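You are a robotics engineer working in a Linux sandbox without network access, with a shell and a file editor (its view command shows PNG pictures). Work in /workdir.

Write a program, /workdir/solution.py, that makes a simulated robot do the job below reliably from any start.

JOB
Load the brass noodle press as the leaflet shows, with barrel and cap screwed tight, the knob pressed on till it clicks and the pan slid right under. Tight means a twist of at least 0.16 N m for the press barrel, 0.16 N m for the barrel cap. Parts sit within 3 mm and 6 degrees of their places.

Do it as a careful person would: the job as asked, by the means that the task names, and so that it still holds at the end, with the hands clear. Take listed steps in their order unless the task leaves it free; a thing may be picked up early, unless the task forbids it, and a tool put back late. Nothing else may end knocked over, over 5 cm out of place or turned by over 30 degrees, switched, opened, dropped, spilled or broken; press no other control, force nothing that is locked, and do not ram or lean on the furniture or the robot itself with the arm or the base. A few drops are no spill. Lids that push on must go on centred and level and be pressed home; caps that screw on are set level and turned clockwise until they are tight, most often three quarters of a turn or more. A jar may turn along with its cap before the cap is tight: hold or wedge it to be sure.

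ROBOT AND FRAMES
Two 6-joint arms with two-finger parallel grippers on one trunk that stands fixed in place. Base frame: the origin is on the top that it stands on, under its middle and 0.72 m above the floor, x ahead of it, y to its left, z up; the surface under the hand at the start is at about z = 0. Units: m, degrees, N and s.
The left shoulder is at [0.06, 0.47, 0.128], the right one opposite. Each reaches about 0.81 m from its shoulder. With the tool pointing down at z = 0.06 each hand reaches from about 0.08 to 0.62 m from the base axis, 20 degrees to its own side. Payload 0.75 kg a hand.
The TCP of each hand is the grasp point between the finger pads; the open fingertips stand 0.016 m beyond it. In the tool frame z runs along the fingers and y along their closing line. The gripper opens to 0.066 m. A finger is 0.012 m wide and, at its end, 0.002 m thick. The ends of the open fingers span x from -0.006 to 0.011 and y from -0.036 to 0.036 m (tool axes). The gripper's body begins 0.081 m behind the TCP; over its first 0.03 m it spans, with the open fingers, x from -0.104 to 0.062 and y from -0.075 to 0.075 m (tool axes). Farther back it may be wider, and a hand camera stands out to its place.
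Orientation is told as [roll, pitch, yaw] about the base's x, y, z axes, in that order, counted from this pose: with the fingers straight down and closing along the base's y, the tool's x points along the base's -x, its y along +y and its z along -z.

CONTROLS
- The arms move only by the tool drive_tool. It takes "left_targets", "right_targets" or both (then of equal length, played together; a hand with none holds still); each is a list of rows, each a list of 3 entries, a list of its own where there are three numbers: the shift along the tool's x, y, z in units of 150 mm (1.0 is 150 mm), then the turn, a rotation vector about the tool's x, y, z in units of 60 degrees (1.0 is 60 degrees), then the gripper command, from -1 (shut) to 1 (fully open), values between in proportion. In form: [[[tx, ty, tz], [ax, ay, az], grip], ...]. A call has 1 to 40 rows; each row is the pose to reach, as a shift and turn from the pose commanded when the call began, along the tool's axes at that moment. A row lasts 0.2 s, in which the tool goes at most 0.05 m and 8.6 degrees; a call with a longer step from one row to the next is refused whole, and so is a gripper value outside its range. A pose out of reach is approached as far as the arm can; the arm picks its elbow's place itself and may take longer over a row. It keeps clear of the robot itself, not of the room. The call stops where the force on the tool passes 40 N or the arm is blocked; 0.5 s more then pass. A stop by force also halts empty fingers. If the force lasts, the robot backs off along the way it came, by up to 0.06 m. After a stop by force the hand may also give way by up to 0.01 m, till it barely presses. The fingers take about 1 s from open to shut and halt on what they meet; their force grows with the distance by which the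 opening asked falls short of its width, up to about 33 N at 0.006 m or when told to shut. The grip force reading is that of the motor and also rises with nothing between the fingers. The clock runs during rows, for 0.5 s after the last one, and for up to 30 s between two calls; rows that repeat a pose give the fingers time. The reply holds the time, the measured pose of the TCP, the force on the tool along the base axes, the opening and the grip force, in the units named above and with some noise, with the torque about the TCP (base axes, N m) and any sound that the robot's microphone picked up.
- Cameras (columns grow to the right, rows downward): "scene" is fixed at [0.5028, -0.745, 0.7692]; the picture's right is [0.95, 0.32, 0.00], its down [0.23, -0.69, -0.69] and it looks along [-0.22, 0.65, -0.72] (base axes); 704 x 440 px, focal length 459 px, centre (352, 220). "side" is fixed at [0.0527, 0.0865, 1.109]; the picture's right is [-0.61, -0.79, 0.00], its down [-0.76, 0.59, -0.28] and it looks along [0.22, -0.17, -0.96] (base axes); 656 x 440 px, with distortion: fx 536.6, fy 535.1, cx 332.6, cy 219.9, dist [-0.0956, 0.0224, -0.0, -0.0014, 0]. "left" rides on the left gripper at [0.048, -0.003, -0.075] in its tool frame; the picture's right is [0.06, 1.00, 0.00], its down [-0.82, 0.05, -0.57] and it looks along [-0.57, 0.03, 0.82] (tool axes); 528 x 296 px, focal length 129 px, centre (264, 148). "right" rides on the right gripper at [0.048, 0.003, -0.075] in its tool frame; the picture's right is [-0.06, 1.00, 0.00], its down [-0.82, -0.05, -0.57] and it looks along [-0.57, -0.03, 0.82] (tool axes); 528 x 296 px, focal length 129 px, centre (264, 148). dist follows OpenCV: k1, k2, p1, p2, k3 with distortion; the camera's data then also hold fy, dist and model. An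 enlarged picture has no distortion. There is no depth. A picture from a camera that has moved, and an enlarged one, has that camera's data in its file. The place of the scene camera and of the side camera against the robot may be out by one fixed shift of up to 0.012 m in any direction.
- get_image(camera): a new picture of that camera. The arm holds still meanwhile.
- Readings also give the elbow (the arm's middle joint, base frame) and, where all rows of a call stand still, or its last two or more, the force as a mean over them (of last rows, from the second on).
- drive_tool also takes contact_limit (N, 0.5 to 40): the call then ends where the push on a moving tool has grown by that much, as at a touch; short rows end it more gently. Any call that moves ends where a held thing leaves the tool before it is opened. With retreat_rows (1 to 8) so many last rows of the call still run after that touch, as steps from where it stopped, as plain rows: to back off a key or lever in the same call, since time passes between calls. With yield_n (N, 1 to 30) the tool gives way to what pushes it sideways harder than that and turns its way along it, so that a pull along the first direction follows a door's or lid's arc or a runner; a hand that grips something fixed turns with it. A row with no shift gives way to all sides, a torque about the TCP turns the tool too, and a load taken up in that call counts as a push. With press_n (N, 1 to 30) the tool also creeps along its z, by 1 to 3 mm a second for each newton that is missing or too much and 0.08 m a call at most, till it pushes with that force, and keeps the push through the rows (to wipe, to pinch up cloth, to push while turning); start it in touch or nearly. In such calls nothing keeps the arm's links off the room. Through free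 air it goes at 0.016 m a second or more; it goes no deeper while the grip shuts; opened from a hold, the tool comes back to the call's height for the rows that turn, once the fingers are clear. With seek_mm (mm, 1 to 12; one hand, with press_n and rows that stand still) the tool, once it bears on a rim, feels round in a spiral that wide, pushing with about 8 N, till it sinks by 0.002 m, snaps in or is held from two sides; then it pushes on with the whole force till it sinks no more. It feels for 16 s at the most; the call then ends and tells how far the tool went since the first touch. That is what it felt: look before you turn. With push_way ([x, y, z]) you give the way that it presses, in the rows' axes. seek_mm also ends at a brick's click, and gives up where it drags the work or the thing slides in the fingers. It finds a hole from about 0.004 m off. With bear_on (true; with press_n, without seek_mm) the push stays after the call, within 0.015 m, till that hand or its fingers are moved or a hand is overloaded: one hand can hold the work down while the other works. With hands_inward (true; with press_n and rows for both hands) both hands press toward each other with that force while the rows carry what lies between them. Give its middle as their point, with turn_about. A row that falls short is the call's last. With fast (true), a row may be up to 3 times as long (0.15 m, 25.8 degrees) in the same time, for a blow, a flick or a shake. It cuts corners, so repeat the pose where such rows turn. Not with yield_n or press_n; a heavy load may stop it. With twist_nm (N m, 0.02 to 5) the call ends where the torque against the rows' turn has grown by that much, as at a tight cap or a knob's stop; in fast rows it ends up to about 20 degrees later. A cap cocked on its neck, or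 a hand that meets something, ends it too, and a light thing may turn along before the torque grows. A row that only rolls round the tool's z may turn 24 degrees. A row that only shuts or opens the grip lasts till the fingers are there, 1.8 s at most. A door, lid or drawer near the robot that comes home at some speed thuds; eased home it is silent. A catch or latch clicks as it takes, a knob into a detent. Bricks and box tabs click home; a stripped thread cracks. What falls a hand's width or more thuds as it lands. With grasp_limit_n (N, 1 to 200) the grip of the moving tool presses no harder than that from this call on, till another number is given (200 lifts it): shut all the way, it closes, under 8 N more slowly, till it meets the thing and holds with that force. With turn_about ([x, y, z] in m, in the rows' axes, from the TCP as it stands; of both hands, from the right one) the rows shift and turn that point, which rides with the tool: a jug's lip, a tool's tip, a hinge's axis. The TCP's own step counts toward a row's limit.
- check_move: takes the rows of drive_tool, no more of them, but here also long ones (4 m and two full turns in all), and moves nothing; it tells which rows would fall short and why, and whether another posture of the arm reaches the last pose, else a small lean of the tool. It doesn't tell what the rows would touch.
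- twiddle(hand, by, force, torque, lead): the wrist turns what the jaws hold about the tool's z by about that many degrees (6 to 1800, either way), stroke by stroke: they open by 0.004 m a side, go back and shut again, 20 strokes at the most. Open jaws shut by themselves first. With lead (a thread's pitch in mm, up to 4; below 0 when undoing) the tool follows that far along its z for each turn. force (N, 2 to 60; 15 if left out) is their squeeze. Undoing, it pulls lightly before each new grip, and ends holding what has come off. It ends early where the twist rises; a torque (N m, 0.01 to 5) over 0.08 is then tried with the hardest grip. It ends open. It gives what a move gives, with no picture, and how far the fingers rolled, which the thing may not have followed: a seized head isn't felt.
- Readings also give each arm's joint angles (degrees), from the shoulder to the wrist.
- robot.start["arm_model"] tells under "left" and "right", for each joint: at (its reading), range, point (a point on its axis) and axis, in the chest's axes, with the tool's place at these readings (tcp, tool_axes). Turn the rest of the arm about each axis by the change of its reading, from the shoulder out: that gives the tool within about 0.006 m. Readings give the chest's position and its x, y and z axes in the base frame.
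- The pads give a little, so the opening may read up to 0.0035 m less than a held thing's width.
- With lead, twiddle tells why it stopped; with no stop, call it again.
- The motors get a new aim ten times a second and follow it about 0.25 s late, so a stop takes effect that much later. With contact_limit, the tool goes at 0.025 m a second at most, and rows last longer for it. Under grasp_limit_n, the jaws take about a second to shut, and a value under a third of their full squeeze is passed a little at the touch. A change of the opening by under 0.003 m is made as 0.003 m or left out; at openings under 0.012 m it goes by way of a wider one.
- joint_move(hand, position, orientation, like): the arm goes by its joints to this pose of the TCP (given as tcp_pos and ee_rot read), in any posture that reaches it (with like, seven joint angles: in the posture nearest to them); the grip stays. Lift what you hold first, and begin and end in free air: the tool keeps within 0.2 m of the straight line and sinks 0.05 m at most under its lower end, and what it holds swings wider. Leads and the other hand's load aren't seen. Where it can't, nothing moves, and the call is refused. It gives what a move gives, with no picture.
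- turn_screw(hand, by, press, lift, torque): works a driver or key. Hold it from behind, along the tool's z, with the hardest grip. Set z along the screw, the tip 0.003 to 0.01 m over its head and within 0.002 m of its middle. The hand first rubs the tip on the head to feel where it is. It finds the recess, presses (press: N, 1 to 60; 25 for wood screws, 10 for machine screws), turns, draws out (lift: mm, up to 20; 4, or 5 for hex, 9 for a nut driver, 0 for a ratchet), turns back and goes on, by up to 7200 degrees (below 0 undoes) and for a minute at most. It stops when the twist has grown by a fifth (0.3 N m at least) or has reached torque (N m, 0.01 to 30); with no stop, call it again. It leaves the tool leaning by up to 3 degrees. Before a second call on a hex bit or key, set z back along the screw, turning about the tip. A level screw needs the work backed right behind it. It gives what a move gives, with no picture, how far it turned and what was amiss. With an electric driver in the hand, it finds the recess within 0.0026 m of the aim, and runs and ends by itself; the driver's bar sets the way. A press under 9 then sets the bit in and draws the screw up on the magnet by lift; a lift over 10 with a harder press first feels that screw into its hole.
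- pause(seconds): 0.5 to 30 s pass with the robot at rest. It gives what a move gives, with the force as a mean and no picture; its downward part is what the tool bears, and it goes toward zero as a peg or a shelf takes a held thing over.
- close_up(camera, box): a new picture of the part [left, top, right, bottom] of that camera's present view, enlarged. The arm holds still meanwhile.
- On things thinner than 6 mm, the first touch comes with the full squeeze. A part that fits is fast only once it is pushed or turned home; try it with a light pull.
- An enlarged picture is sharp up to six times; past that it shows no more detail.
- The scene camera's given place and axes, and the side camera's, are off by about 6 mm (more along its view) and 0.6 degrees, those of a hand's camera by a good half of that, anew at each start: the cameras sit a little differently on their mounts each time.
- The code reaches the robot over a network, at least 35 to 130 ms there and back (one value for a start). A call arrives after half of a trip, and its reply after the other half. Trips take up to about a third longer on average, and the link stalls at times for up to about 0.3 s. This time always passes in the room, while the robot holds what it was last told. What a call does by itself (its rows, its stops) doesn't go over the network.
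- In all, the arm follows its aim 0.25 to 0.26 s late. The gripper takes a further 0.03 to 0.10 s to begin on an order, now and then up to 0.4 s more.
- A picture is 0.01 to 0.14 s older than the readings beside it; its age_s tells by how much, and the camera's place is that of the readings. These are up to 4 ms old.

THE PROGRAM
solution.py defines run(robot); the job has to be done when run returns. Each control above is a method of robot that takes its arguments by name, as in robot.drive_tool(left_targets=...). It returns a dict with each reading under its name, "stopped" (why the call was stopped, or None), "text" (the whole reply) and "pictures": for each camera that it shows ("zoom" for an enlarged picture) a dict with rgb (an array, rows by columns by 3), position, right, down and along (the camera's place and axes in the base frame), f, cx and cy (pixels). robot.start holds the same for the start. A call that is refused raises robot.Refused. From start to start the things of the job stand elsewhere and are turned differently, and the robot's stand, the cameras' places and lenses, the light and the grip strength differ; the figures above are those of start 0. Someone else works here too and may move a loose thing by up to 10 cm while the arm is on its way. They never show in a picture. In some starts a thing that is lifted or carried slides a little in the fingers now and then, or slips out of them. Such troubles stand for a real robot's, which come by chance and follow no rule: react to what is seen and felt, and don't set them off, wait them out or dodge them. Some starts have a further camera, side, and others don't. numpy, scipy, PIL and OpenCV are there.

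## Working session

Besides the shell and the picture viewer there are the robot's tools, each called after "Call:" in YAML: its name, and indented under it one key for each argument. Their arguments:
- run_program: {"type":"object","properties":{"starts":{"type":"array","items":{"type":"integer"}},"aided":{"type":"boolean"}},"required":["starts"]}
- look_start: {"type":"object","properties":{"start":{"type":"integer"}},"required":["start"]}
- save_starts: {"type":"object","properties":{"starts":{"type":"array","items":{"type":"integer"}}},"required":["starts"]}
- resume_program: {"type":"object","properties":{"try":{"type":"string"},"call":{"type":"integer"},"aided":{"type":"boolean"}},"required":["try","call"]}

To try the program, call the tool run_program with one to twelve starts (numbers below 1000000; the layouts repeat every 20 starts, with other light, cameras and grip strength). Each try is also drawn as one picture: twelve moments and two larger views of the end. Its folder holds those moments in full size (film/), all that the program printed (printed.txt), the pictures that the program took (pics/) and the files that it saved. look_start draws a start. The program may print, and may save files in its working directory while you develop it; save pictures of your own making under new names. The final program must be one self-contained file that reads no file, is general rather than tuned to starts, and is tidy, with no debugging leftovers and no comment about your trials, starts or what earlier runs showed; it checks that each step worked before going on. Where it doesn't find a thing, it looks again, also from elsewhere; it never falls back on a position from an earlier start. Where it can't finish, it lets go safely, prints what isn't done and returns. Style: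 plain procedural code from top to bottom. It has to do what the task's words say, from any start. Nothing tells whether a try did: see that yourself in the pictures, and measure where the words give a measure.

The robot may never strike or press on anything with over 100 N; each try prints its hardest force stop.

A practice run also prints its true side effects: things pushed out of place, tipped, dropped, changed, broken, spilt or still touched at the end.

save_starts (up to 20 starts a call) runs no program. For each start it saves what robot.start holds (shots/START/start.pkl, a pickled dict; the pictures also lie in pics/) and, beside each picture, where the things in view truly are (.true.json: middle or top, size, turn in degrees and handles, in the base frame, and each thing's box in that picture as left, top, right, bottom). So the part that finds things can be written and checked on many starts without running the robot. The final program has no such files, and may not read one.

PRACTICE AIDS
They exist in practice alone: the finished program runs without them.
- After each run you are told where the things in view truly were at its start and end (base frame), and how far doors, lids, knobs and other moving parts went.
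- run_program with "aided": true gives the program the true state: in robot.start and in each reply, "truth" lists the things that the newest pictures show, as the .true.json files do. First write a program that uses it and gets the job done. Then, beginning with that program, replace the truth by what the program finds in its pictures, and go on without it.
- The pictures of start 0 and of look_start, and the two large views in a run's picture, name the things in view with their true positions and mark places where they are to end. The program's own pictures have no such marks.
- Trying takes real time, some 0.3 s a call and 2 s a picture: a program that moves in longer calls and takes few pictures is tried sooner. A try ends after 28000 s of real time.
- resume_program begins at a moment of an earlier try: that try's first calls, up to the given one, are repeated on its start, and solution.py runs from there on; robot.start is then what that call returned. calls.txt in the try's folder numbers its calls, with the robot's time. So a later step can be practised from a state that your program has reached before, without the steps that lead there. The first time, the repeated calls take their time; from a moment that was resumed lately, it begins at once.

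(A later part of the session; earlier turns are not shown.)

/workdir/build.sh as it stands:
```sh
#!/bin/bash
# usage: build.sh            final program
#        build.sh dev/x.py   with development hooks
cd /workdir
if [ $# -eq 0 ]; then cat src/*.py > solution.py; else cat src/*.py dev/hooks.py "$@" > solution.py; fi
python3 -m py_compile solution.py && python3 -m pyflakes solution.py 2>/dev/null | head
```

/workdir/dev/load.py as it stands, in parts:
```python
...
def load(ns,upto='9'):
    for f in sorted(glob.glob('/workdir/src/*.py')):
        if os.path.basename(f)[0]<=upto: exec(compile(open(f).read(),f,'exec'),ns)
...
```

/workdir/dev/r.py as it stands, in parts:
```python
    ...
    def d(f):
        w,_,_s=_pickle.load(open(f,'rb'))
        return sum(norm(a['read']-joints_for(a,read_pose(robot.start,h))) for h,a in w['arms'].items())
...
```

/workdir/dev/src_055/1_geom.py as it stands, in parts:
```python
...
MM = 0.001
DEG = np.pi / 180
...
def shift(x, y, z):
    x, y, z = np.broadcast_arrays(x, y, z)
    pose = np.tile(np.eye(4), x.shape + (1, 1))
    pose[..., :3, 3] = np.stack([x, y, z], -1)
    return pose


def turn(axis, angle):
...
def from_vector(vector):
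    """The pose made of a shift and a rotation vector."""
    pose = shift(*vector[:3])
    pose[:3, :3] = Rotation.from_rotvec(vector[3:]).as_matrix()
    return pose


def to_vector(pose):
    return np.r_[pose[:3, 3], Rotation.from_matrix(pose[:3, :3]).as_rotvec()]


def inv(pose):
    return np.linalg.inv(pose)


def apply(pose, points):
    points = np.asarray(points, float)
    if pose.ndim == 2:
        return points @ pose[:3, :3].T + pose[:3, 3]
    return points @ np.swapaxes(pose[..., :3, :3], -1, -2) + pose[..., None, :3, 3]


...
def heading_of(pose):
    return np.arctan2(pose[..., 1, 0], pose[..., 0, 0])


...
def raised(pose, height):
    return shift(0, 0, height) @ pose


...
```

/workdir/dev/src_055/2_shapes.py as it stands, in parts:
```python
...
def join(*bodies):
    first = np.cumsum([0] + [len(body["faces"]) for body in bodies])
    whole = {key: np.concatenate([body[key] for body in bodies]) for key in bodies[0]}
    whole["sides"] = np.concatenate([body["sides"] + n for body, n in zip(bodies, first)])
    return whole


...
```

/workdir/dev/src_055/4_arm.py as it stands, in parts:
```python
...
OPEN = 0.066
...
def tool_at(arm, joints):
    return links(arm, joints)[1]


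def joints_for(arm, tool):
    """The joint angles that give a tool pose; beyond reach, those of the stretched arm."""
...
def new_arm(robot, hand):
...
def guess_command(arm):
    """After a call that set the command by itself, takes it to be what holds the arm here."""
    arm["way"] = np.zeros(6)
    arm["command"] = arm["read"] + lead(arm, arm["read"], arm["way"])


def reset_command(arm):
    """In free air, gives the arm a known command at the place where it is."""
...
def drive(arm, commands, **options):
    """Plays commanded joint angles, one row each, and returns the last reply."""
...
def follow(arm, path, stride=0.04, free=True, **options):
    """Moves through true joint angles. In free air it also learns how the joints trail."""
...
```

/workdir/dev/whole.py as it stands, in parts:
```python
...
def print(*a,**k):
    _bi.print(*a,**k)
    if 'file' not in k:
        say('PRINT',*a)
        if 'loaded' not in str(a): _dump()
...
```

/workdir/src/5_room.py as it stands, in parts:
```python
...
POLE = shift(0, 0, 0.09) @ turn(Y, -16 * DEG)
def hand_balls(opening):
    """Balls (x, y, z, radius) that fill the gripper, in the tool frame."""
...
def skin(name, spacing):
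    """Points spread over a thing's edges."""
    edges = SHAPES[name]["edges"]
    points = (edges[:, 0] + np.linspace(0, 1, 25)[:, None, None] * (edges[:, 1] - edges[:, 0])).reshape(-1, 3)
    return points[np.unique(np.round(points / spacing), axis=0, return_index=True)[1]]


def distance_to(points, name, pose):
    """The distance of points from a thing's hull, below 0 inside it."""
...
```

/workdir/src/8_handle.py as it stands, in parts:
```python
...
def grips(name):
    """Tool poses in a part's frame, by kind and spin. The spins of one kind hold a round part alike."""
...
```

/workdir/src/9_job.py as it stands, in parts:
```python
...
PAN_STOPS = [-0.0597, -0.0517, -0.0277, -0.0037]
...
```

```bash
cd /workdir; grep -v " fit \|creep" runs/067_start221/log.txt | sed -E "s/\['.*//; s/ +/ /g; s/ lag \[[^]]*\]//" | cut -c1-170 | sed -n 1,75p; for r in 066_start201 068_start241 069_start181; do echo $r; grep -c "MU" runs/$r/log.txt;  grep -c "would meet" runs/$r/log.txt; grep "PLAN\|GRASP\|push \[0" runs/$r/log.txt | cut -c1-130; done
```

```text
[0 696s] resume /workdir/runs/064_start221/ck_knob.pkl 0.006282494546831884
[688 696s] ===== pan cpu 1
[689 701s] PLAN pan right 13 -45.0 None 0.2s
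[710 718s] GRASP pan right opening 13.3 est [ 149.19 -321.16 19.49] truth ([0.332, -0.373, 0.02], 0, 180.0) tilt 15
[716 727s] AIM pan views 3 est [-133.87 -43.77 63.3 ] 2.9 true [-133. -43. 62.] 4 rod 
[719 730s] MU goal [-115.4 -33.5 29.5 25.7] at [-113.8 -33.9 26.4 25.5] F [ 0. 3.5 -1.2] ([0.045, -0.094, 0.045], 2, -65.0)
[721 731s] MU goal [-115.4 -33.5 29.5 25.7] at [-115. -33.9 26.4 25.4] F [ 0. 5.5 -1.7] ([0.044, -0.094, 0.045], 2, -65.0)
[723 732s] MU goal [-115.4 -33.5 29.5 25.7] at [-115.5 -34.6 26.1 25.8] F [ 0.1 3.7 -2.3] ([0.043, -0.095, 0.045], 2, -64.0)
[725 732s] MU goal [-115.4 -33.5 29.5 25.7] at [-116. -35.2 26.4 25.7] F [ 0. 6.6 -4.5] ([0.043, -0.095, 0.045], 2, -64.0)
[728 732s] AIM pan views 3 est [-137.52 -45.94 45.85] 1.3 true [-137. -45. 45.] 2 rod 
[732 734s] AIM pan views 3 est [-137.29 -45.8 42.18] 3.6 true [-137. -45. 42.] 1 rod 
[734 735s] MU goal [-115.3 -34.3 23.1 25. ] at [-115.2 -34.9 21.4 24.9] F [-0.6 8.8 -2.8] ([0.044, -0.094, 0.042], 2, -64.0)
[736 736s] MU goal [-107.3 -30.4 23. 25. ] at [-111.5 -34.3 22.4 25.2] F [-0.4 4. -3. ] ([0.047, -0.093, 0.043], 3, -64.0)
[738 737s] MU goal [-107.3 -30.4 23. 25. ] at [-107.9 -32.5 23.5 24.8] F [ 0.7 -2.1 -3.1] ([0.051, -0.091, 0.044], 3, -65.0)
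[740 738s] MU goal [-99.2 -25.6 23. 25. ] at [-101.1 -25.8 28.8 24.7] F [ 0.8 -6.2 -2.3] ([0.058, -0.085, 0.049], 3, -65.0)
[742 739s] MU goal [-91.1 -20.7 23. 23. ] at [-94.5 -21.4 24.4 23.8] F [ 0.8 -4.8 -1.2] ([0.064, -0.08, 0.045], 3, -65.0)
[744 740s] MU goal [-91.1 -20.7 23. 23. ] at [-90.4 -21.1 23.6 23. ] F [-0.2 -5.5 -0.5] ([0.068, -0.079, 0.044], 3, -66.0)
[745 740s] <drive_tool> right hand out of reach, approached as far as the arm can: row 1 (row 1: the arm would meet the robot's body; short by 0.007 m and 3.0 degrees) ke
[745 740s] RESYNC right [-0.61 1.39 -1.43 0.46 0.22 2.04] [-0.3 -8. -1.4] at [ 28.1 -93.2 55.8] 
[746 740s] MU goal [-83. -12.9 23. 17. ] at [-88.5 -17.3 23.5 21.4] F [-0.3 -8. -1.4] ([0.07, -0.075, 0.044], 3, -68.0)
[747 741s] <drive_tool> right hand out of reach, approached as far as the arm can: row 1 (row 1: the arm would meet the robot's body; short by 0.008 m and 3.0 degrees) ke
[747 741s] RESYNC right [-0.58 0.83 -1.16 0.28 -0.11 2.58] [-0.4 -5.9 -1.8] at [ 28.1 -93. 55.91] 
[748 741s] MU goal [-83. -12.9 23. 17. ] at [-88.5 -17.1 23.6 21.4] F [-0.4 -5.9 -1.8] ([0.07, -0.075, 0.044], 3, -68.0)
[749 742s] <drive_tool> right hand out of reach, approached as far as the arm can: row 1 (row 1: the arm would meet the robot's body; short by 0.007 m and 3.0 degrees) ke
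[749 742s] RESYNC right [-0.58 0.81 -1.11 0.28 -0.14 2.58] [-0.3 -5.5 -1.5] at [ 28.1 -92.8 56.01] 
[750 742s] MU goal [-83. -12.9 23. 17. ] at [-88.5 -16.9 23.7 21.4] F [-0.3 -5.5 -1.5] ([0.07, -0.075, 0.044], 3, -68.0)
[751 743s] <drive_tool> right hand out of reach, approached as far as the arm can: row 1 (row 1: the arm would meet the robot's body; short by 0.007 m and 3.0 degrees) ke
[751 743s] RESYNC right [-0.58 0.8 -1.1 0.28 -0.14 2.58] [ 0.8 -5.6 -0.9] at [ 28.1 -92.7 56.01] 
[752 743s] MU goal [-83. -12.9 23. 17. ] at [-88.5 -16.8 23.7 21.4] F [ 0.8 -5.6 -0.9] ([0.07, -0.074, 0.044], 3, -68.0)
[753 744s] <drive_tool> right hand out of reach, approached as far as the arm can: row 1 (row 1: the arm would meet the robot's body; short by 0.007 m and 3.0 degrees) ke
[753 744s] RESYNC right [-0.55 0.86 -1.14 0.29 -0.17 2.6 ] [ 0.7 -5.7 -1.7] at [ 28.3 -92.9 56.3] 
[754 744s] MU goal [-83. -12.9 23. 17. ] at [-88.3 -17. 24. 21.4] F [ 0.7 -5.7 -1.7] ([0.07, -0.074, 0.044], 3, -68.0)
[755 745s] push [0. 0. 0.] read [-0.1, -4.8, -0.8] None z 56.0
[759 747s] AIM pan views 3 est [-135.79 -44.53 39.31] 2.3 true [-135. -43. 39.] 2 rod 
[762 749s] MU goal [-115. -34.2 21.5 26. ] at [-114.5 -33.9 18.9 25.8] F [ 0. 6.2 -5.1] ([0.044, -0.093, 0.039], 1, -62.0)
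[764 750s] MU goal [-115. -34.2 21.5 26. ] at [-115.7 -33.1 22.9 26.3] F [ 0.2 7.2 -4. ] ([0.043, -0.093, 0.042], 2, -62.0)
[767 750s] AIM pan views 3 est [-137.49 -44.21 42.51] 0.7 true [-137. -43. 42.] 2 rod 
[769 751s] MU goal [-114.5 -33.5 21.2 26. ] at [-116. -33.4 22.9 26.1] F [-0.7 8.4 -3.6] ([0.043, -0.093, 0.042], 2, -62.0)
[771 752s] MU goal [-106.5 -29.5 21.3 26. ] at [-107. -33.1 22.6 26. ] F [ 0.5 -2.8 -2.6] ([0.052, -0.093, 0.042], 1, -62.0)
[773 753s] MU goal [-106.5 -29.5 21.3 26. ] at [-107.3 -30.2 25.4 26. ] F [ 0. -7.2 -1.6] ([0.051, -0.09, 0.045], 1, -62.0)
[775 754s] MU goal [-98.5 -24.5 21.3 26. ] at [-100.4 -25.8 22.3 25.9] F [-0.8 -6.4 -2. ] ([0.058, -0.085, 0.042], 1, -62.0)
[777 755s] MU goal [-98.5 -24.5 21.3 26. ] at [-100. -24.5 21.3 26. ] F [-0.9 -6. -2. ] ([0.059, -0.084, 0.041], 1, -62.0)
[779 756s] MU goal [-90.6 -19.5 21.3 24. ] at [-92.6 -21.4 20.5 24.6] F [ 0.4 -7. -1.3] ([0.066, -0.08, 0.04], 1, -63.0)
[781 756s] MU goal [-90.6 -19.5 21.3 24. ] at [-91.6 -19.5 20.4 24.4] F [-0.4 -6.8 -1.6] ([0.067, -0.078, 0.04], 1, -64.0)
[782 757s] <drive_tool> right hand out of reach, approached as far as the arm can: row 1 (row 1: the arm would meet the robot's body; short by 0.004 m and 1.0 degrees) ke
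[782 757s] RESYNC right [-0.19 0.95 -1.4 0.17 0.47 1.42] [-0.2 -6.1 -0.8] at [ 30.68 -93.44 54.35] 
[783 757s] MU goal [-83.3 -10.7 21.4 18. ] at [-86.2 -16.9 21.8 21.1] F [-0.2 -6.1 -0.8] ([0.072, -0.074, 0.041], 2, -67.0)
[784 758s] <drive_tool> right hand out of reach, approached as far as the arm can: row 1 (row 1: the arm would meet the robot's body; short by 0.007 m and 2.0 degrees) ke
[784 758s] RESYNC right [-0.34 0.85 -1.25 0.36 0.12 1.72] [-0.4 -5.7 -1. ] at [ 30.87 -92.63 54.35] 
[785 758s] MU goal [-83.3 -10.7 21.4 18. ] at [-86. -16.2 21.8 21. ] F [-0.4 -5.7 -1. ] ([0.072, -0.074, 0.041], 1, -67.0)
[786 759s] <drive_tool> right hand out of reach, approached as far as the arm can: row 1 (row 1: the arm would meet the robot's body; short by 0.007 m and 2.0 degrees) ke
[786 759s] RESYNC right [-0.35 0.86 -1.23 0.36 0.1 1.73] [-0.3 -5.6 -2.1] at [ 30.87 -92.43 54.46] 
[787 759s] MU goal [-83.3 -10.7 21.4 18. ] at [-86. -16. 21.9 21. ] F [-0.3 -5.6 -2.1] ([0.072, -0.073, 0.041], 1, -67.0)
[788 760s] <drive_tool> right hand out of reach, approached as far as the arm can: row 1 (row 1: the arm would meet the robot's body; short by 0.007 m and 2.0 degrees) ke
[788 760s] RESYNC right [-0.33 0.89 -1.27 0.31 0.19 1.78] [ 0.4 -6.5 -0.2] at [ 30.88 -92.23 54.56] 
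[789 760s] MU goal [-83.3 -10.7 21.4 18. ] at [-86. -15.7 22. 21. ] F [ 0.4 -6.5 -0.2] ([0.072, -0.073, 0.041], 1, -67.0)
[790 760s] <drive_tool> right hand out of reach, approached as far as the arm can: row 1 (row 1: the arm would meet the robot's body; short by 0.006 m and 2.0 degrees) ke
[790 760s] RESYNC right [-0.38 0.88 -1.26 0.32 0.18 1.72] [-0.4 -5.9 -1.1] at [ 30.58 -92.23 54.56] 
[791 760s] MU goal [-83.3 -10.7 21.4 18. ] at [-86.3 -15.7 22. 21. ] F [-0.4 -5.9 -1.1] ([0.072, -0.073, 0.042], 1, -67.0)
[792 762s] push [0. 0. 0.] read [0.9, -4.7, -1.3] None z 54.7
[796 764s] AIM pan views 3 est [-138.21 -43.6 38.69] 1.6 true [-138. -43. 38.] 2 rod 
[799 766s] MU goal [-116.4 -25.6 20.6 26.3] at [-116.3 -25.3 16.5 26. ] F [-0.1 3.3 -1.9] ([0.042, -0.085, 0.036], 1, -63.0)
[801 767s] MU goal [-116.4 -25.6 20.6 26.3] at [-117.2 -24.2 16.4 26.7] F [-0.3 6.7 -3.7] ([0.041, -0.085, 0.036], 1, -62.0)
[803 768s] MU goal [-116.4 -25.6 20.6 26.3] at [-116. -24.8 19.7 26.1] F [-0.1 8.2 -2.4] ([0.043, -0.085, 0.039], 1, -63.0)
[806 768s] AIM pan views 3 est [-137.43 -35.25 39.84] 1.3 true [-137. -35. 39.] 1 rod 
[808 769s] MU goal [-114.8 -30. 22.4 25.2] at [-113.9 -26.8 22.2 25.7] F [-1.6 6.3 -4.6] ([0.044, -0.087, 0.041], 1, -64.0)
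[810 770s] MU goal [-114.8 -30. 22.4 25.2] at [-114.4 -29.4 22. 25.5] F [-0.4 6.3 -4.9] ([0.044, -0.09, 0.041], 1, -64.0)
[812 771s] MU goal [-106.8 -26.1 22.4 25.2] at [-109.4 -29.6 22.5 24.9] F [ 0. 3.4 -4.9] ([0.049, -0.09, 0.041], 1, -64.0)
[814 772s] MU goal [-106.8 -26.1 22.4 25.2] at [-107.8 -28.9 23.4 25. ] F [-0.5 -3.2 -4.3] ([0.051, -0.089, 0.042], 1, -64.0)
[816 772s] MU goal [-106.8 -26.1 22.4 25.2] at [-107.6 -26. 25.6 25. ] F [ 0.4 -4.6 -2. ] ([0.051, -0.086, 0.044], 1, -64.0)
[818 773s] MU goal [-98.7 -21.2 22.4 25.2] at [-101. -21.7 24.8 25.2] F [-0.2 -6.7 -1.5] ([0.057, -0.082, 0.044], 1, -64.0)
[820 774s] MU goal [-98.7 -21.2 22.4 25.2] at [-100. -21.6 24.9 25.4] F [ 0.3 -4.6 -0.9] ([0.058, -0.082, 0.044], 1, -64.0)
[822 775s] MU goal [-90.5 -16.3 22.4 23.2] at [-91.3 -17.6 22.5 24. ] F [-0.1 -6.2 -1.7] ([0.067, -0.077, 0.041], 1, -65.0)
[823 776s] <drive_tool> right hand out of reach, approached as far as the arm can: row 1 (row 1: the arm would meet the robot's body; short by 0.009 m and 4.0 degrees) ke
[823 776s] RESYNC right [-0.77 1.72 -2.09 0.42 0.1 3.22] [-0.3 -6.3 -0.1] at [ 27.74 -94.47 56.32] 
066_start201
46
0
[695 718s] PLAN pan right 13 -45.0 None 0.2s
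[715 735s] GRASP pan right opening 13.5 est [ 148.82 -322.87   18.49] truth ([0.332, -0.373, 0.02], 0, 180.0) tilt 15
[754 759s]   push [0. 0. 0.] read [0.2, -3.4, -2.0] None z 59.2
[830 802s] GRASP pan right opening 13.5 est [-75.67   1.12  33.34] truth ([0.104, -0.05, 0.034], 0, -89.0) tilt 1
[866 825s] GRASP pan right opening 13.5 est [-52.58   0.65  35.09] truth ([0.127, -0.05, 0.034], 0, -90.0) tilt 0
[896 841s]   push [0. 0. 0.] read [-0.3, 0.2, -1.4] None z 53.4
[900 846s]   push [0. 0. 0.] read [-1.0, -2.0, 0.1] None z 53.0
068_start241
66
5
[683 748s] PLAN pan right 13 -45.0 None 0.2s
[704 767s] GRASP pan right opening 13.3 est [ 148.3  -323.67   19.49] truth ([0.332, -0.374, 0.02], 0, 180.0) tilt 14
[759 803s]   push [0. 0. 0.] read [0.3, -4.2, -0.7] None z 56.2
[851 859s] GRASP pan right opening 13.3 est [-75.79  -0.85  34.61] truth ([0.103, -0.053, 0.034], 0, -88.0) tilt 8
[891 887s] GRASP pan right opening 13.3 est [-53.67   2.64  32.99] truth ([0.126, -0.049, 0.034], 0, -90.0) tilt 1
[926 909s]   push [0. 0. 0.] read [-0.5, -4.0, -2.0] None z 50.6
[930 914s]   push [0. 0. 0.] read [0.0, -4.0, -2.3] None z 50.8
069_start181
36
0
[656 687s] PLAN pan right 13 -45.0 None 0.2s
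[676 704s] GRASP pan right opening 13.3 est [ 149.76 -323.13   19.31] truth ([0.333, -0.374, 0.02], 0, 180.0) tilt 15
[751 754s] GRASP pan right opening 13.7 est [-76.     1.93  34.04] truth ([0.102, -0.05, 0.034], 0, -88.0) tilt 1
[789 778s] GRASP pan right opening 13.3 est [-52.02   2.08  33.04] truth ([0.127, -0.049, 0.034], 0, -90.0) tilt 1
[827 799s]   push [0. 0. 0.] read [-0.8, 1.2, -1.8] None z 51.8
[831 804s]   push [0. 0. 0.] read [-0.6, 6.0, 0.0] None z 51.9
```

```bash
cd /workdir && cat > dev/probe.py <<'E'
import re
def run(robot):
    arm=new_arm(robot,'right'); guess_command(arm)
    reset_command(arm); arm['asked']=0.013; drive(arm,[arm['command']]*3)
    base=tool_at(arm,arm['command']); G=grips('pan'); out=[]
    def rows(poses):
        return [[(v[:3]/0.15).tolist(),(v[3:]/(60*DEG)).tolist(),float(2*0.013/OPEN-1)] for v in [to_vector(inv(base)@p) for p in poses]]
    first=True
    for k in (12,13,14,15):
      for yaw in (12,22):
        for x in (0.0,0.015,0.03,0.045):
          for z in (0.05,0.06,0.075):
            R=turn(Z,yaw*DEG)@G[k,0]; R[:3,3]=0
            a,b=shift(x,-0.15,z)@R,shift(x,-0.02,z)@R
            r=robot.check_move(right_targets=rows([raised(a,0.1),a,b]))
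            if first: print(r['text']); first=False
            m=re.findall(r'row (\d)[^;]*; short by ([\d.]+) m and ([\d.]+)',r['text'])
            print(k,yaw,x,z,m); out.append((k,yaw,x,z,m,r['text']))
    import pickle; pickle.dump(out,open('probe.pkl','wb'))
E
./build.sh dev/probe.py
```

```text
(no output)
```

Call:
run_program:
  starts: [1]
  aided: true

```text
start 1: the program ran to its end; ended at 8 s after 98 calls; force stops 0; side effects: none; picture: runs/070_start1/film.png
truly, at the start (base frame, m): die cup middle [0.183, 0.201, 0.009], turned 157.0 degrees; pandan dough middle [0.039, -0.082, 0.023], turned -102.0 degrees; piston middle [0.124, 0.083, 0.044], turned 42.0 degrees; catch pan middle [0.332, -0.373, 0.02], turned 180.0 degrees; press barrel middle [0.311, 0.057, 0.026], turned 93.0 degrees; barrel cap middle [0.024, -0.2, 0.009], turned 178.0 degrees; push knob middle [0.14, -0.241, 0.016], turned 57.0 degrees; leaflet middle [0.479, -0.05, 0.133], turned -87.0 degrees; flat dough saucer middle [0.09, 0.25, 0.003], turned -90.0 degrees; colander middle [0.47, 0.39, 0.063], turned -82.0 degrees
truly, at the end (base frame, m): die cup middle [0.183, 0.201, 0.009], turned 157.0 degrees; pandan dough middle [0.039, -0.082, 0.023], turned -102.0 degrees; piston middle [0.124, 0.083, 0.044], turned 42.0 degrees; catch pan middle [0.332, -0.373, 0.02], turned 180.0 degrees; press barrel middle [0.311, 0.057, 0.026], turned 93.0 degrees; barrel cap middle [0.024, -0.2, 0.009], turned 178.0 degrees; push knob middle [0.14, -0.241, 0.016], turned 57.0 degrees; leaflet middle [0.479, -0.05, 0.133], turned -87.0 degrees; flat dough saucer middle [0.09, 0.25, 0.003], turned -90.0 degrees; colander middle [0.47, 0.39, 0.063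], turned -82.0 degrees
', '64.0')]
13 22 0.0 0.05 [('1', '0.128', '59.0')]
13 22 0.0 0.06 [('1', '0.127', '59.0')]
13 22 0.0 0.075 [('1', '0.126', '59.0')]
13 22 0.015 0.05 [('1', '0.12', '57.0')]
13 22 0.015 0.06 [('1', '0.119', '57.0')]
13 22 0.015 0.075 [('1', '0.118', '58.0')]
13 22 0.03 0.05 [('1', '0.113', '56.0')]
13 22 0.03 0.06 [('1', '0.112', '56.0')]
13 22 0.03 0.075 [('1', '0.11', '56.0')]
13 22 0.045 0.05 [('1', '0.105', '55.0')]
13 22 0.045 0.06 [('1', '0.104', '55.0')]
13 22 0.045 0.075 [('1', '0.103', '55.0')]
14 12 0.0 0.05 [('1', '0.14', '68.0')]
14 12 0.0 0.06 [('1', '0.139', '68.0')]
14 12 0.0 0.075 [('1', '0.138', '68.0')]
14 12 0.015 0.05 [('1', '0.132', '67.0')]
14 12 0.015 0.06 [('1', '0.131', '67.0')]
14 12 0.015 0.075 [('1', '0.129', '67.0')]
14 12 0.03 0.05 [('1', '0.124', '66.0')]
14 12 0.03 0.06 [('1', '0.123', '66.0')]
14 12 0.03 0.075 [('1', '0.121', '66.0')]
14 12 0.045 0.05 [('1', '0.117', '65.0')]
14 12 0.045 0.06 [('1', '0.116', '65.0')]
14 12 0.045 0.075 [('1', '0.114', '65.0')]
14 22 0.0 0.05 [('1', '0.131', '60.0')]
14 22 0.0 0.06 [('1', '0.13', '60.0')]
14 22 0.0 0.075 [('1', '0.128', '60.0')]
14 22 0.015 0.05 [('1', '0.123', '59.0')]
14 22 0.015 0.06 [('1', '0.122', '59.0')]
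14 22 0.015 0.075 [('1', '0.12', '59.0')]
14 22 0.03 0.05 [('1', '0.115', '57.0')]
14 22 0.03 0.06 [('1', '0.114', '58.0')]
14 22 0.03 0.075 [('1', '0.113', '58.0')]
14 22 0.045 0.05 [('1', '0.108', '56.0')]
14 22 0.045 0.06 [('1', '0.107', '56.0')]
14 22 0.045 0.075 [('1', '0.105', '56.0')]
15 12 0.0 0.05 [('1', '0.143', '69.0')]
15 12 0.0 0.06 [('1', '0.142', '69.0')]
15 12 0.0 0.075 [('1', '0.14', '69.0')]
15 12 0.015 0.05 [('1', '0.135', '68.0')]
15 12 0.015 0.06 [('1', '0.134', '68.0')]
15 12 0.015 0.075 [('1', '0.132', '68.0')]
15 12 0.03 0.05 [('1', '0.127', '68.0')]
15 12 0.03 0.06 [('1', '0.126', '68.0')]
15 12 0.03 0.075 [('1', '0.124', '68.0')]
15 12 0.045 0.05 [('1', '0.12', '66.0')]
15 12 0.045 0.06 [('1', '0.118', '66.0')]
15 12 0.045 0.075 [('1', '0.117', '66.0')]
15 22 0.0 0.05 [('1', '0.134', '61.0')]
15 22 0.0 0.06 [('1', '0.133', '61.0')]
15 22 0.0 0.075 [('1', '0.131', '61.0')]
15 22 0.015 0.05 [('1', '0.126', '60.0')]
15 22 0.015 0.06 [('1', '0.125', '60.0')]
15 22 0.015 0.075 [('1', '0.123', '60.0')]
15 22 0.03 0.05 [('1', '0.118', '59.0')]
15 22 0.03 0.06 [('1', '0.117', '59.0')]
15 22 0.03 0.075 [('1', '0.115', '59.0')]
15 22 0.045 0.05 [('1', '0.111', '58.0')]
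15 22 0.045 0.06 [('1', '0.109', '58.0')]
15 22 0.045 0.075 [('1', '0.108', '58.0')]
```

```bash
cd /workdir && python3 - <<'E'
s=open('dev/probe.py').read()
s=s.replace("    base=tool_at(arm,arm['command']); G=grips('pan'); out=[]","""    G=grips('pan'); R=turn(Z,17*DEG)@G[13,0]; R[:3,3]=0
    follow(arm,[joints_for(arm,shift(0.15,-0.25,0.25)@R)])
    base=tool_at(arm,arm['command']); out=[]""").replace("print(k,yaw,x,z,m); ","")
open('dev/probe.py','w').write(s)
E
./build.sh dev/probe.py
```

```text
(no output)
```

Call:
run_program:
  starts: [1]
  aided: true

```text
start 1: the program ran to its end; ended at 14 s after 99 calls; force stops 0; side effects: none; picture: runs/071_start1/film.png
truly, at the start (base frame, m): die cup middle [0.183, 0.201, 0.009], turned 157.0 degrees; pandan dough middle [0.039, -0.082, 0.023], turned -102.0 degrees; piston middle [0.124, 0.083, 0.044], turned 42.0 degrees; catch pan middle [0.332, -0.373, 0.02], turned 180.0 degrees; press barrel middle [0.311, 0.057, 0.026], turned 93.0 degrees; barrel cap middle [0.024, -0.2, 0.009], turned 178.0 degrees; push knob middle [0.14, -0.241, 0.016], turned 57.0 degrees; leaflet middle [0.479, -0.05, 0.133], turned -87.0 degrees; flat dough saucer middle [0.09, 0.25, 0.003], turned -90.0 degrees; colander middle [0.47, 0.39, 0.063], turned -82.0 degrees
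truly, at the end (base frame, m): die cup middle [0.183, 0.201, 0.009], turned 157.0 degrees; pandan dough middle [0.039, -0.082, 0.023], turned -102.0 degrees; piston middle [0.124, 0.083, 0.044], turned 42.0 degrees; catch pan middle [0.332, -0.373, 0.02], turned 180.0 degrees; press barrel middle [0.311, 0.057, 0.026], turned 93.0 degrees; barrel cap middle [0.024, -0.2, 0.009], turned 178.0 degrees; push knob middle [0.14, -0.241, 0.016], turned 57.0 degrees; leaflet middle [0.479, -0.05, 0.133], turned -87.0 degrees; flat dough saucer middle [0.09, 0.25, 0.003], turned -90.0 degrees; colander middle [0.47, 0.39, 0.063], turned -82.0 degrees
right hand would fall short: row 3 (row 3: the arm would meet the robot's body; short by 0.075 m and 0.0 degrees; no clear posture reaches the last pose from here)
```

```bash
cd /workdir && cat > dev/t29.py <<'E'
import pickle,glob,sys,numpy as np
np.set_printoptions(precision=1,suppress=True,linewidth=220)
exec(''.join(open(f).read() for f in sorted(glob.glob('/workdir/src/*.py'))))
out=pickle.load(open('/workdir/runs/071_start1/probe.pkl','rb')); G=grips('pan'); balls=hand_balls(0.013)
rows={}
for k,yaw,x,z,m,t in out:
    if not m: rows.setdefault((k,yaw),[]).append('   --   '); continue
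    y=-0.02-float(m[0][1]); R=turn(Z,yaw*DEG)@G[k,0]; R[:3,3]=0; P=apply(shift(x,y,z)@R,balls[:,:3])
    d=distance_to(P,'pole',POLE)-balls[:,3]; e=distance_to(P,'pole foot',np.eye(4))-balls[:,3]
    rows.setdefault((k,yaw),[]).append('%4d/%2d/%2d'%(round(y*1000),round(1000*d.min()),round(1000*e.min())))
print('x 0,15,30,45; z 50,60,75; y/polegap/footgap')
for key,v in rows.items(): print(key,' | '.join(' '.join(v[i:i+3]) for i in range(0,12,3)))
E
python3 dev/t29.py; ls runs/071_start1
```

```text
x 0,15,30,45; z 50,60,75; y/polegap/footgap
(12, 12)  -95/ 1/14  -95/ 2/23  -91/ 2/30 |  -69/-2/ 7  -63/ 0/ 5  -54/ 5/ 1 |  -63/12/ 6  -58/14/ 6  -48/12/ 3 |  -53/19/ 4  -49/17/ 4    --   
(12, 22)  -99/-1/12  -99/ 0/22  -98/ 1/30 |  -95/ 3/14  -92/ 2/23  -87/ 2/28 |  -63/ 1/ 4  -56/ 4/ 3  -49/10/ 3 |  -53/16/ 3  -49/20/ 4  -30/11/ 3
(13, 12)  -96/-1/18  -97/ 1/28  -95/ 1/34 |  -91/ 2/20  -88/ 2/28  -54/-6/ 0 |  -63/ 2/ 7  -56/ 4/ 5  -49/ 9/ 3 |  -53/16/ 4  -49/14/ 4  -30/-3/ 3
(13, 22) -100/ 0/17  -99/ 1/27  -97/ 0/31 |  -95/ 1/18  -94/ 1/27  -91/ 1/31 |  -85/ 2/19  -81/ 2/24  -49/-1/ 2 |  -53/ 6/ 3  -48/10/ 3  -34/12/ 3
(14, 12)  -95/-2/21  -97/ 1/31  -95/-1/34 |  -94/ 1/22  -92/ 0/31  -90/ 1/33 |  -83/ 1/23  -56/-7/ 3  -51/-3/ 4 |  -53/ 5/ 3  -51/ 8/ 5  -37/ 4/ 4
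(14, 22)  -99/-1/21  -99/ 0/30  -98/ 1/33 |  -94/ 1/21  -92/ 0/30  -91/ 0/32 |  -88/ 1/22  -87/ 1/30  -82/ 0/30 |  -53/-4/ 3  -48/-1/ 2  -38/ 5/ 3
(15, 12)  -95/-2/23  -97/ 1/33  -95/ 1/35 |  -94/ 0/24  -94/ 1/33  -92/ 0/35 |  -89/ 0/23  -88/ 0/31  -83/-1/30 |  -57/-6/ 6  -53/-4/ 6  -45/ 1/ 7
(15, 22)  -95/-3/24  -97/-1/30  -97/ 0/34 |  -95/ 1/23  -92/ 0/30  -90/ 0/32 |  -88/ 0/23  -87/ 0/31  -85/ 0/32 |  -80/ 0/23  -78/ 0/27  -69/-2/24
calls.txt
film
film.png
pics
printed.txt
probe.pkl
solution.py
```

```bash
cd /workdir && cat > dev/t30.py <<'E'
import pickle,glob,sys,numpy as np
np.set_printoptions(precision=0,suppress=True,linewidth=220)
exec(''.join(open(f).read() for f in sorted(glob.glob('/workdir/src/*.py'))))
def track_for(stand,margin,window,legw=0.003):
    rim=skin("pan", 0.004); rim = rim[rim[:, Z] > 0.036] * [1, 1, 0.5]
    track, side, yaw = [], 0, 0
    for x in np.arange(PAN_STOPS[-1], -0.15, -0.008):
        sides, yaws = np.mgrid[side - 10:side + 11, yaw - window:yaw + window+1].reshape(2, -1)
        poses = stand @ shift(x, sides * MM, 0.014) @ turn(Z, yaws * DEG)
        legs = distance_to(apply(poses, rim), "stand", stand).min(1)
        pole = distance_to(apply(poses, rim), "pole foot", np.eye(4)).min(1)
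        cost = np.maximum(1 - legs / legw, 0) ** 2 + np.maximum(1 - pole / margin, 0) ** 2
        k = np.argmin(cost + 0.002 * abs(sides - side + 8 * np.tan(yaw * DEG)) + 0.004 * abs(yaws - yaw))
        track, side, yaw = [poses[k]] + track, sides[k], yaws[k]
        if distance_to(apply(raised(poses[k], 0.045), rim), "stand", stand).min() > 0.009: break
    return track,rim
balls=hand_balls(0.013); G=grips('pan')
for sx,sy in [(0.179,-0.052),(0.184,-0.052),(0.23,0),(0.23,-0.05)]:
  S=shift(sx,sy,0); print('stand',sx,sy)
  for margin,window in [(0.012,6),(0.012,10),(0.018,8),(0.018,10),(0.018,12),(0.024,10),(0.024,12)]:
    T,rim=track_for(S,margin,window); T=T[:9]
    fine=np.array([a@from_vector(to_vector(inv(a)@b)*s) for a,b in zip(T[:-1],T[1:]) for s in (0,.25,.5,.75)])
    legs=distance_to(apply(fine,rim),'stand',S).min(1)
    P=apply(shift(0,0.005,0.012)@fine@G[13,0],balls[:,:3])
    d=(distance_to(P,'pole',POLE)-balls[:,3]).min(1); e=(distance_to(P,'pole foot',np.eye(4))-balls[:,3]).min(1)
    print('  ',margin,window,' '.join('%d,%d,%d'%tuple(np.round(np.r_[(inv(S)@t)[:2,3]*1000,heading_of(t)/DEG])) for t in T),'legs %.1f pole %.1f foot %.1f'%(1000*legs.min(),1000*d.min(),1000*e.min()))
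E
python3 dev/t30.py
```

```text
stand 0.179 -0.052
   0.012 6 -116,-34,27 -108,-29,27 -100,-25,27 -92,-20,24 -84,-12,18 -76,-7,12 -68,-4,7 -60,-3,6 -52,-1,2 legs 1.9 pole 6.0 foot 12.3
   0.012 10 -116,-33,28 -108,-29,28 -100,-25,28 -92,-20,28 -84,-16,26 -76,-9,17 -68,-4,7 -60,-3,6 -52,-1,2 legs 1.9 pole 9.3 foot 12.3
   0.018 8 -116,-39,32 -108,-34,32 -100,-29,32 -92,-23,31 -84,-15,23 -76,-8,15 -68,-4,7 -60,-4,8 -52,-2,4 legs 1.6 pole 9.1 foot 12.3
   0.018 10 -116,-39,32 -108,-34,32 -100,-29,32 -92,-24,32 -84,-17,27 -76,-9,17 -68,-4,7 -60,-4,8 -52,-2,4 legs 1.6 pole 10.8 foot 12.3
   0.018 12 -116,-39,32 -108,-34,32 -100,-29,32 -92,-24,32 -84,-18,31 -76,-10,19 -68,-4,7 -60,-4,8 -52,-2,4 legs 1.6 pole 12.0 foot 12.3
   0.024 10 -116,-46,37 -108,-40,37 -100,-33,37 -92,-27,37 -84,-17,27 -76,-9,17 -68,-4,7 -60,-4,8 -52,-2,4 legs 1.6 pole 10.8 foot 12.3
   0.024 12 -116,-46,37 -108,-40,37 -100,-33,37 -92,-27,37 -84,-19,31 -76,-10,19 -68,-4,7 -60,-4,8 -52,-2,4 legs 1.6 pole 12.1 foot 12.3
stand 0.184 -0.052
   0.012 6 -116,-32,25 -108,-28,25 -100,-24,25 -92,-17,20 -84,-10,14 -76,-5,8 -68,-4,7 -60,-2,4 -52,-1,2 legs 2.0 pole 7.1 foot 12.8
   0.012 10 -116,-32,25 -108,-28,25 -100,-24,25 -92,-20,24 -84,-12,18 -76,-5,8 -68,-4,7 -60,-2,4 -52,-1,2 legs 2.0 pole 9.2 foot 12.8
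   0.018 8 -116,-37,30 -108,-32,30 -100,-27,30 -92,-22,30 -84,-15,22 -76,-8,14 -68,-4,7 -60,-3,6 -52,-2,4 legs 1.7 pole 12.7 foot 15.4
   0.018 10 -116,-37,30 -108,-32,30 -100,-27,30 -92,-22,30 -84,-17,27 -76,-9,17 -68,-4,7 -60,-3,6 -52,-2,4 legs 1.7 pole 15.0 foot 15.4
   0.018 12 -116,-37,30 -108,-32,30 -100,-27,30 -92,-22,30 -84,-17,28 -76,-10,19 -68,-4,7 -60,-3,6 -52,-2,4 legs 1.7 pole 15.5 foot 15.4
   0.024 10 -116,-43,33 -108,-37,33 -100,-30,33 -92,-25,33 -84,-18,29 -76,-10,19 -68,-5,9 -60,-4,8 -52,-2,4 legs 1.6 pole 15.9 foot 17.8
   0.024 12 -116,-43,33 -108,-37,33 -100,-30,33 -92,-25,33 -84,-20,33 -76,-10,21 -68,-5,9 -60,-4,8 -52,-2,4 legs 1.4 pole 16.7 foot 17.8
stand 0.23 0
   0.012 6 -116,-41,18 -108,-31,18 -100,-21,18 -92,-11,12 -84,-5,6 -76,0,0 -68,0,0 -60,0,0 -52,0,0 legs 1.7 pole 3.7 foot 13.2
   0.012 10 -116,30,-34 -108,20,-24 -100,16,-23 -92,11,-22 -84,8,-19 -76,6,-10 -68,0,0 -60,0,0 -52,0,0 legs 2.5 pole 15.3 foot 18.9
   0.018 8 -116,-39,33 -108,-29,25 -100,-19,25 -92,-15,24 -84,-11,16 -76,-5,8 -68,0,0 -60,0,0 -52,0,0 legs 2.4 pole 13.3 foot 19.2
   0.018 10 -116,41,-34 -108,31,-24 -100,21,-24 -92,17,-23 -84,13,-20 -76,6,-10 -68,0,0 -60,0,0 -52,0,0 legs 2.5 pole 17.3 foot 24.5
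   0.018 12 -116,-37,38 -108,-27,26 -100,-17,26 -92,-13,25 -84,-9,23 -76,-7,12 -68,0,0 -60,0,0 -52,0,0 legs 2.4 pole 15.2 foot 19.2
   0.024 10 -116,45,-47 -108,35,-37 -100,25,-27 -92,16,-27 -84,13,-20 -76,6,-10 -68,0,0 -60,0,0 -52,0,0 legs 2.5 pole 17.3 foot 30.3
   0.024 12 -116,-43,50 -108,-33,38 -100,-23,26 -92,-19,26 -84,-15,24 -76,-7,12 -68,0,0 -60,0,0 -52,0,0 legs 2.4 pole 16.1 foot 25.7
stand 0.23 -0.05
   0.012 6 -108,-13,0 -100,-9,0 -92,-3,0 -84,0,0 -76,0,0 -68,0,0 -60,0,0 -52,0,0 -44,0,0 legs 3.0 pole 13.2 foot 20.2
   0.012 10 -108,-13,0 -100,-9,0 -92,-3,0 -84,0,0 -76,0,0 -68,0,0 -60,0,0 -52,0,0 -44,0,0 legs 3.0 pole 13.2 foot 20.2
   0.018 8 -108,-14,3 -100,-11,3 -92,-6,3 -84,-1,2 -76,0,0 -68,0,0 -60,0,0 -52,0,0 -44,0,0 legs 2.8 pole 20.5 foot 22.2
   0.018 10 -108,-14,3 -100,-11,3 -92,-6,3 -84,-1,2 -76,0,0 -68,0,0 -60,0,0 -52,0,0 -44,0,0 legs 2.8 pole 20.5 foot 22.2
   0.018 12 -108,-14,3 -100,-11,3 -92,-6,3 -84,-1,2 -76,0,0 -68,0,0 -60,0,0 -52,0,0 -44,0,0 legs 2.8 pole 20.5 foot 22.2
   0.024 10 -108,-15,6 -100,-12,6 -92,-7,6 -84,-3,5 -76,0,0 -68,0,0 -60,0,0 -52,0,0 -44,0,0 legs 2.8 pole 23.6 foot 25.0
   0.024 12 -108,-15,6 -100,-12,6 -92,-7,6 -84,-3,5 -76,0,0 -68,0,0 -60,0,0 -52,0,0 -44,0,0 legs 2.8 pole 23.6 foot 25.0
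```

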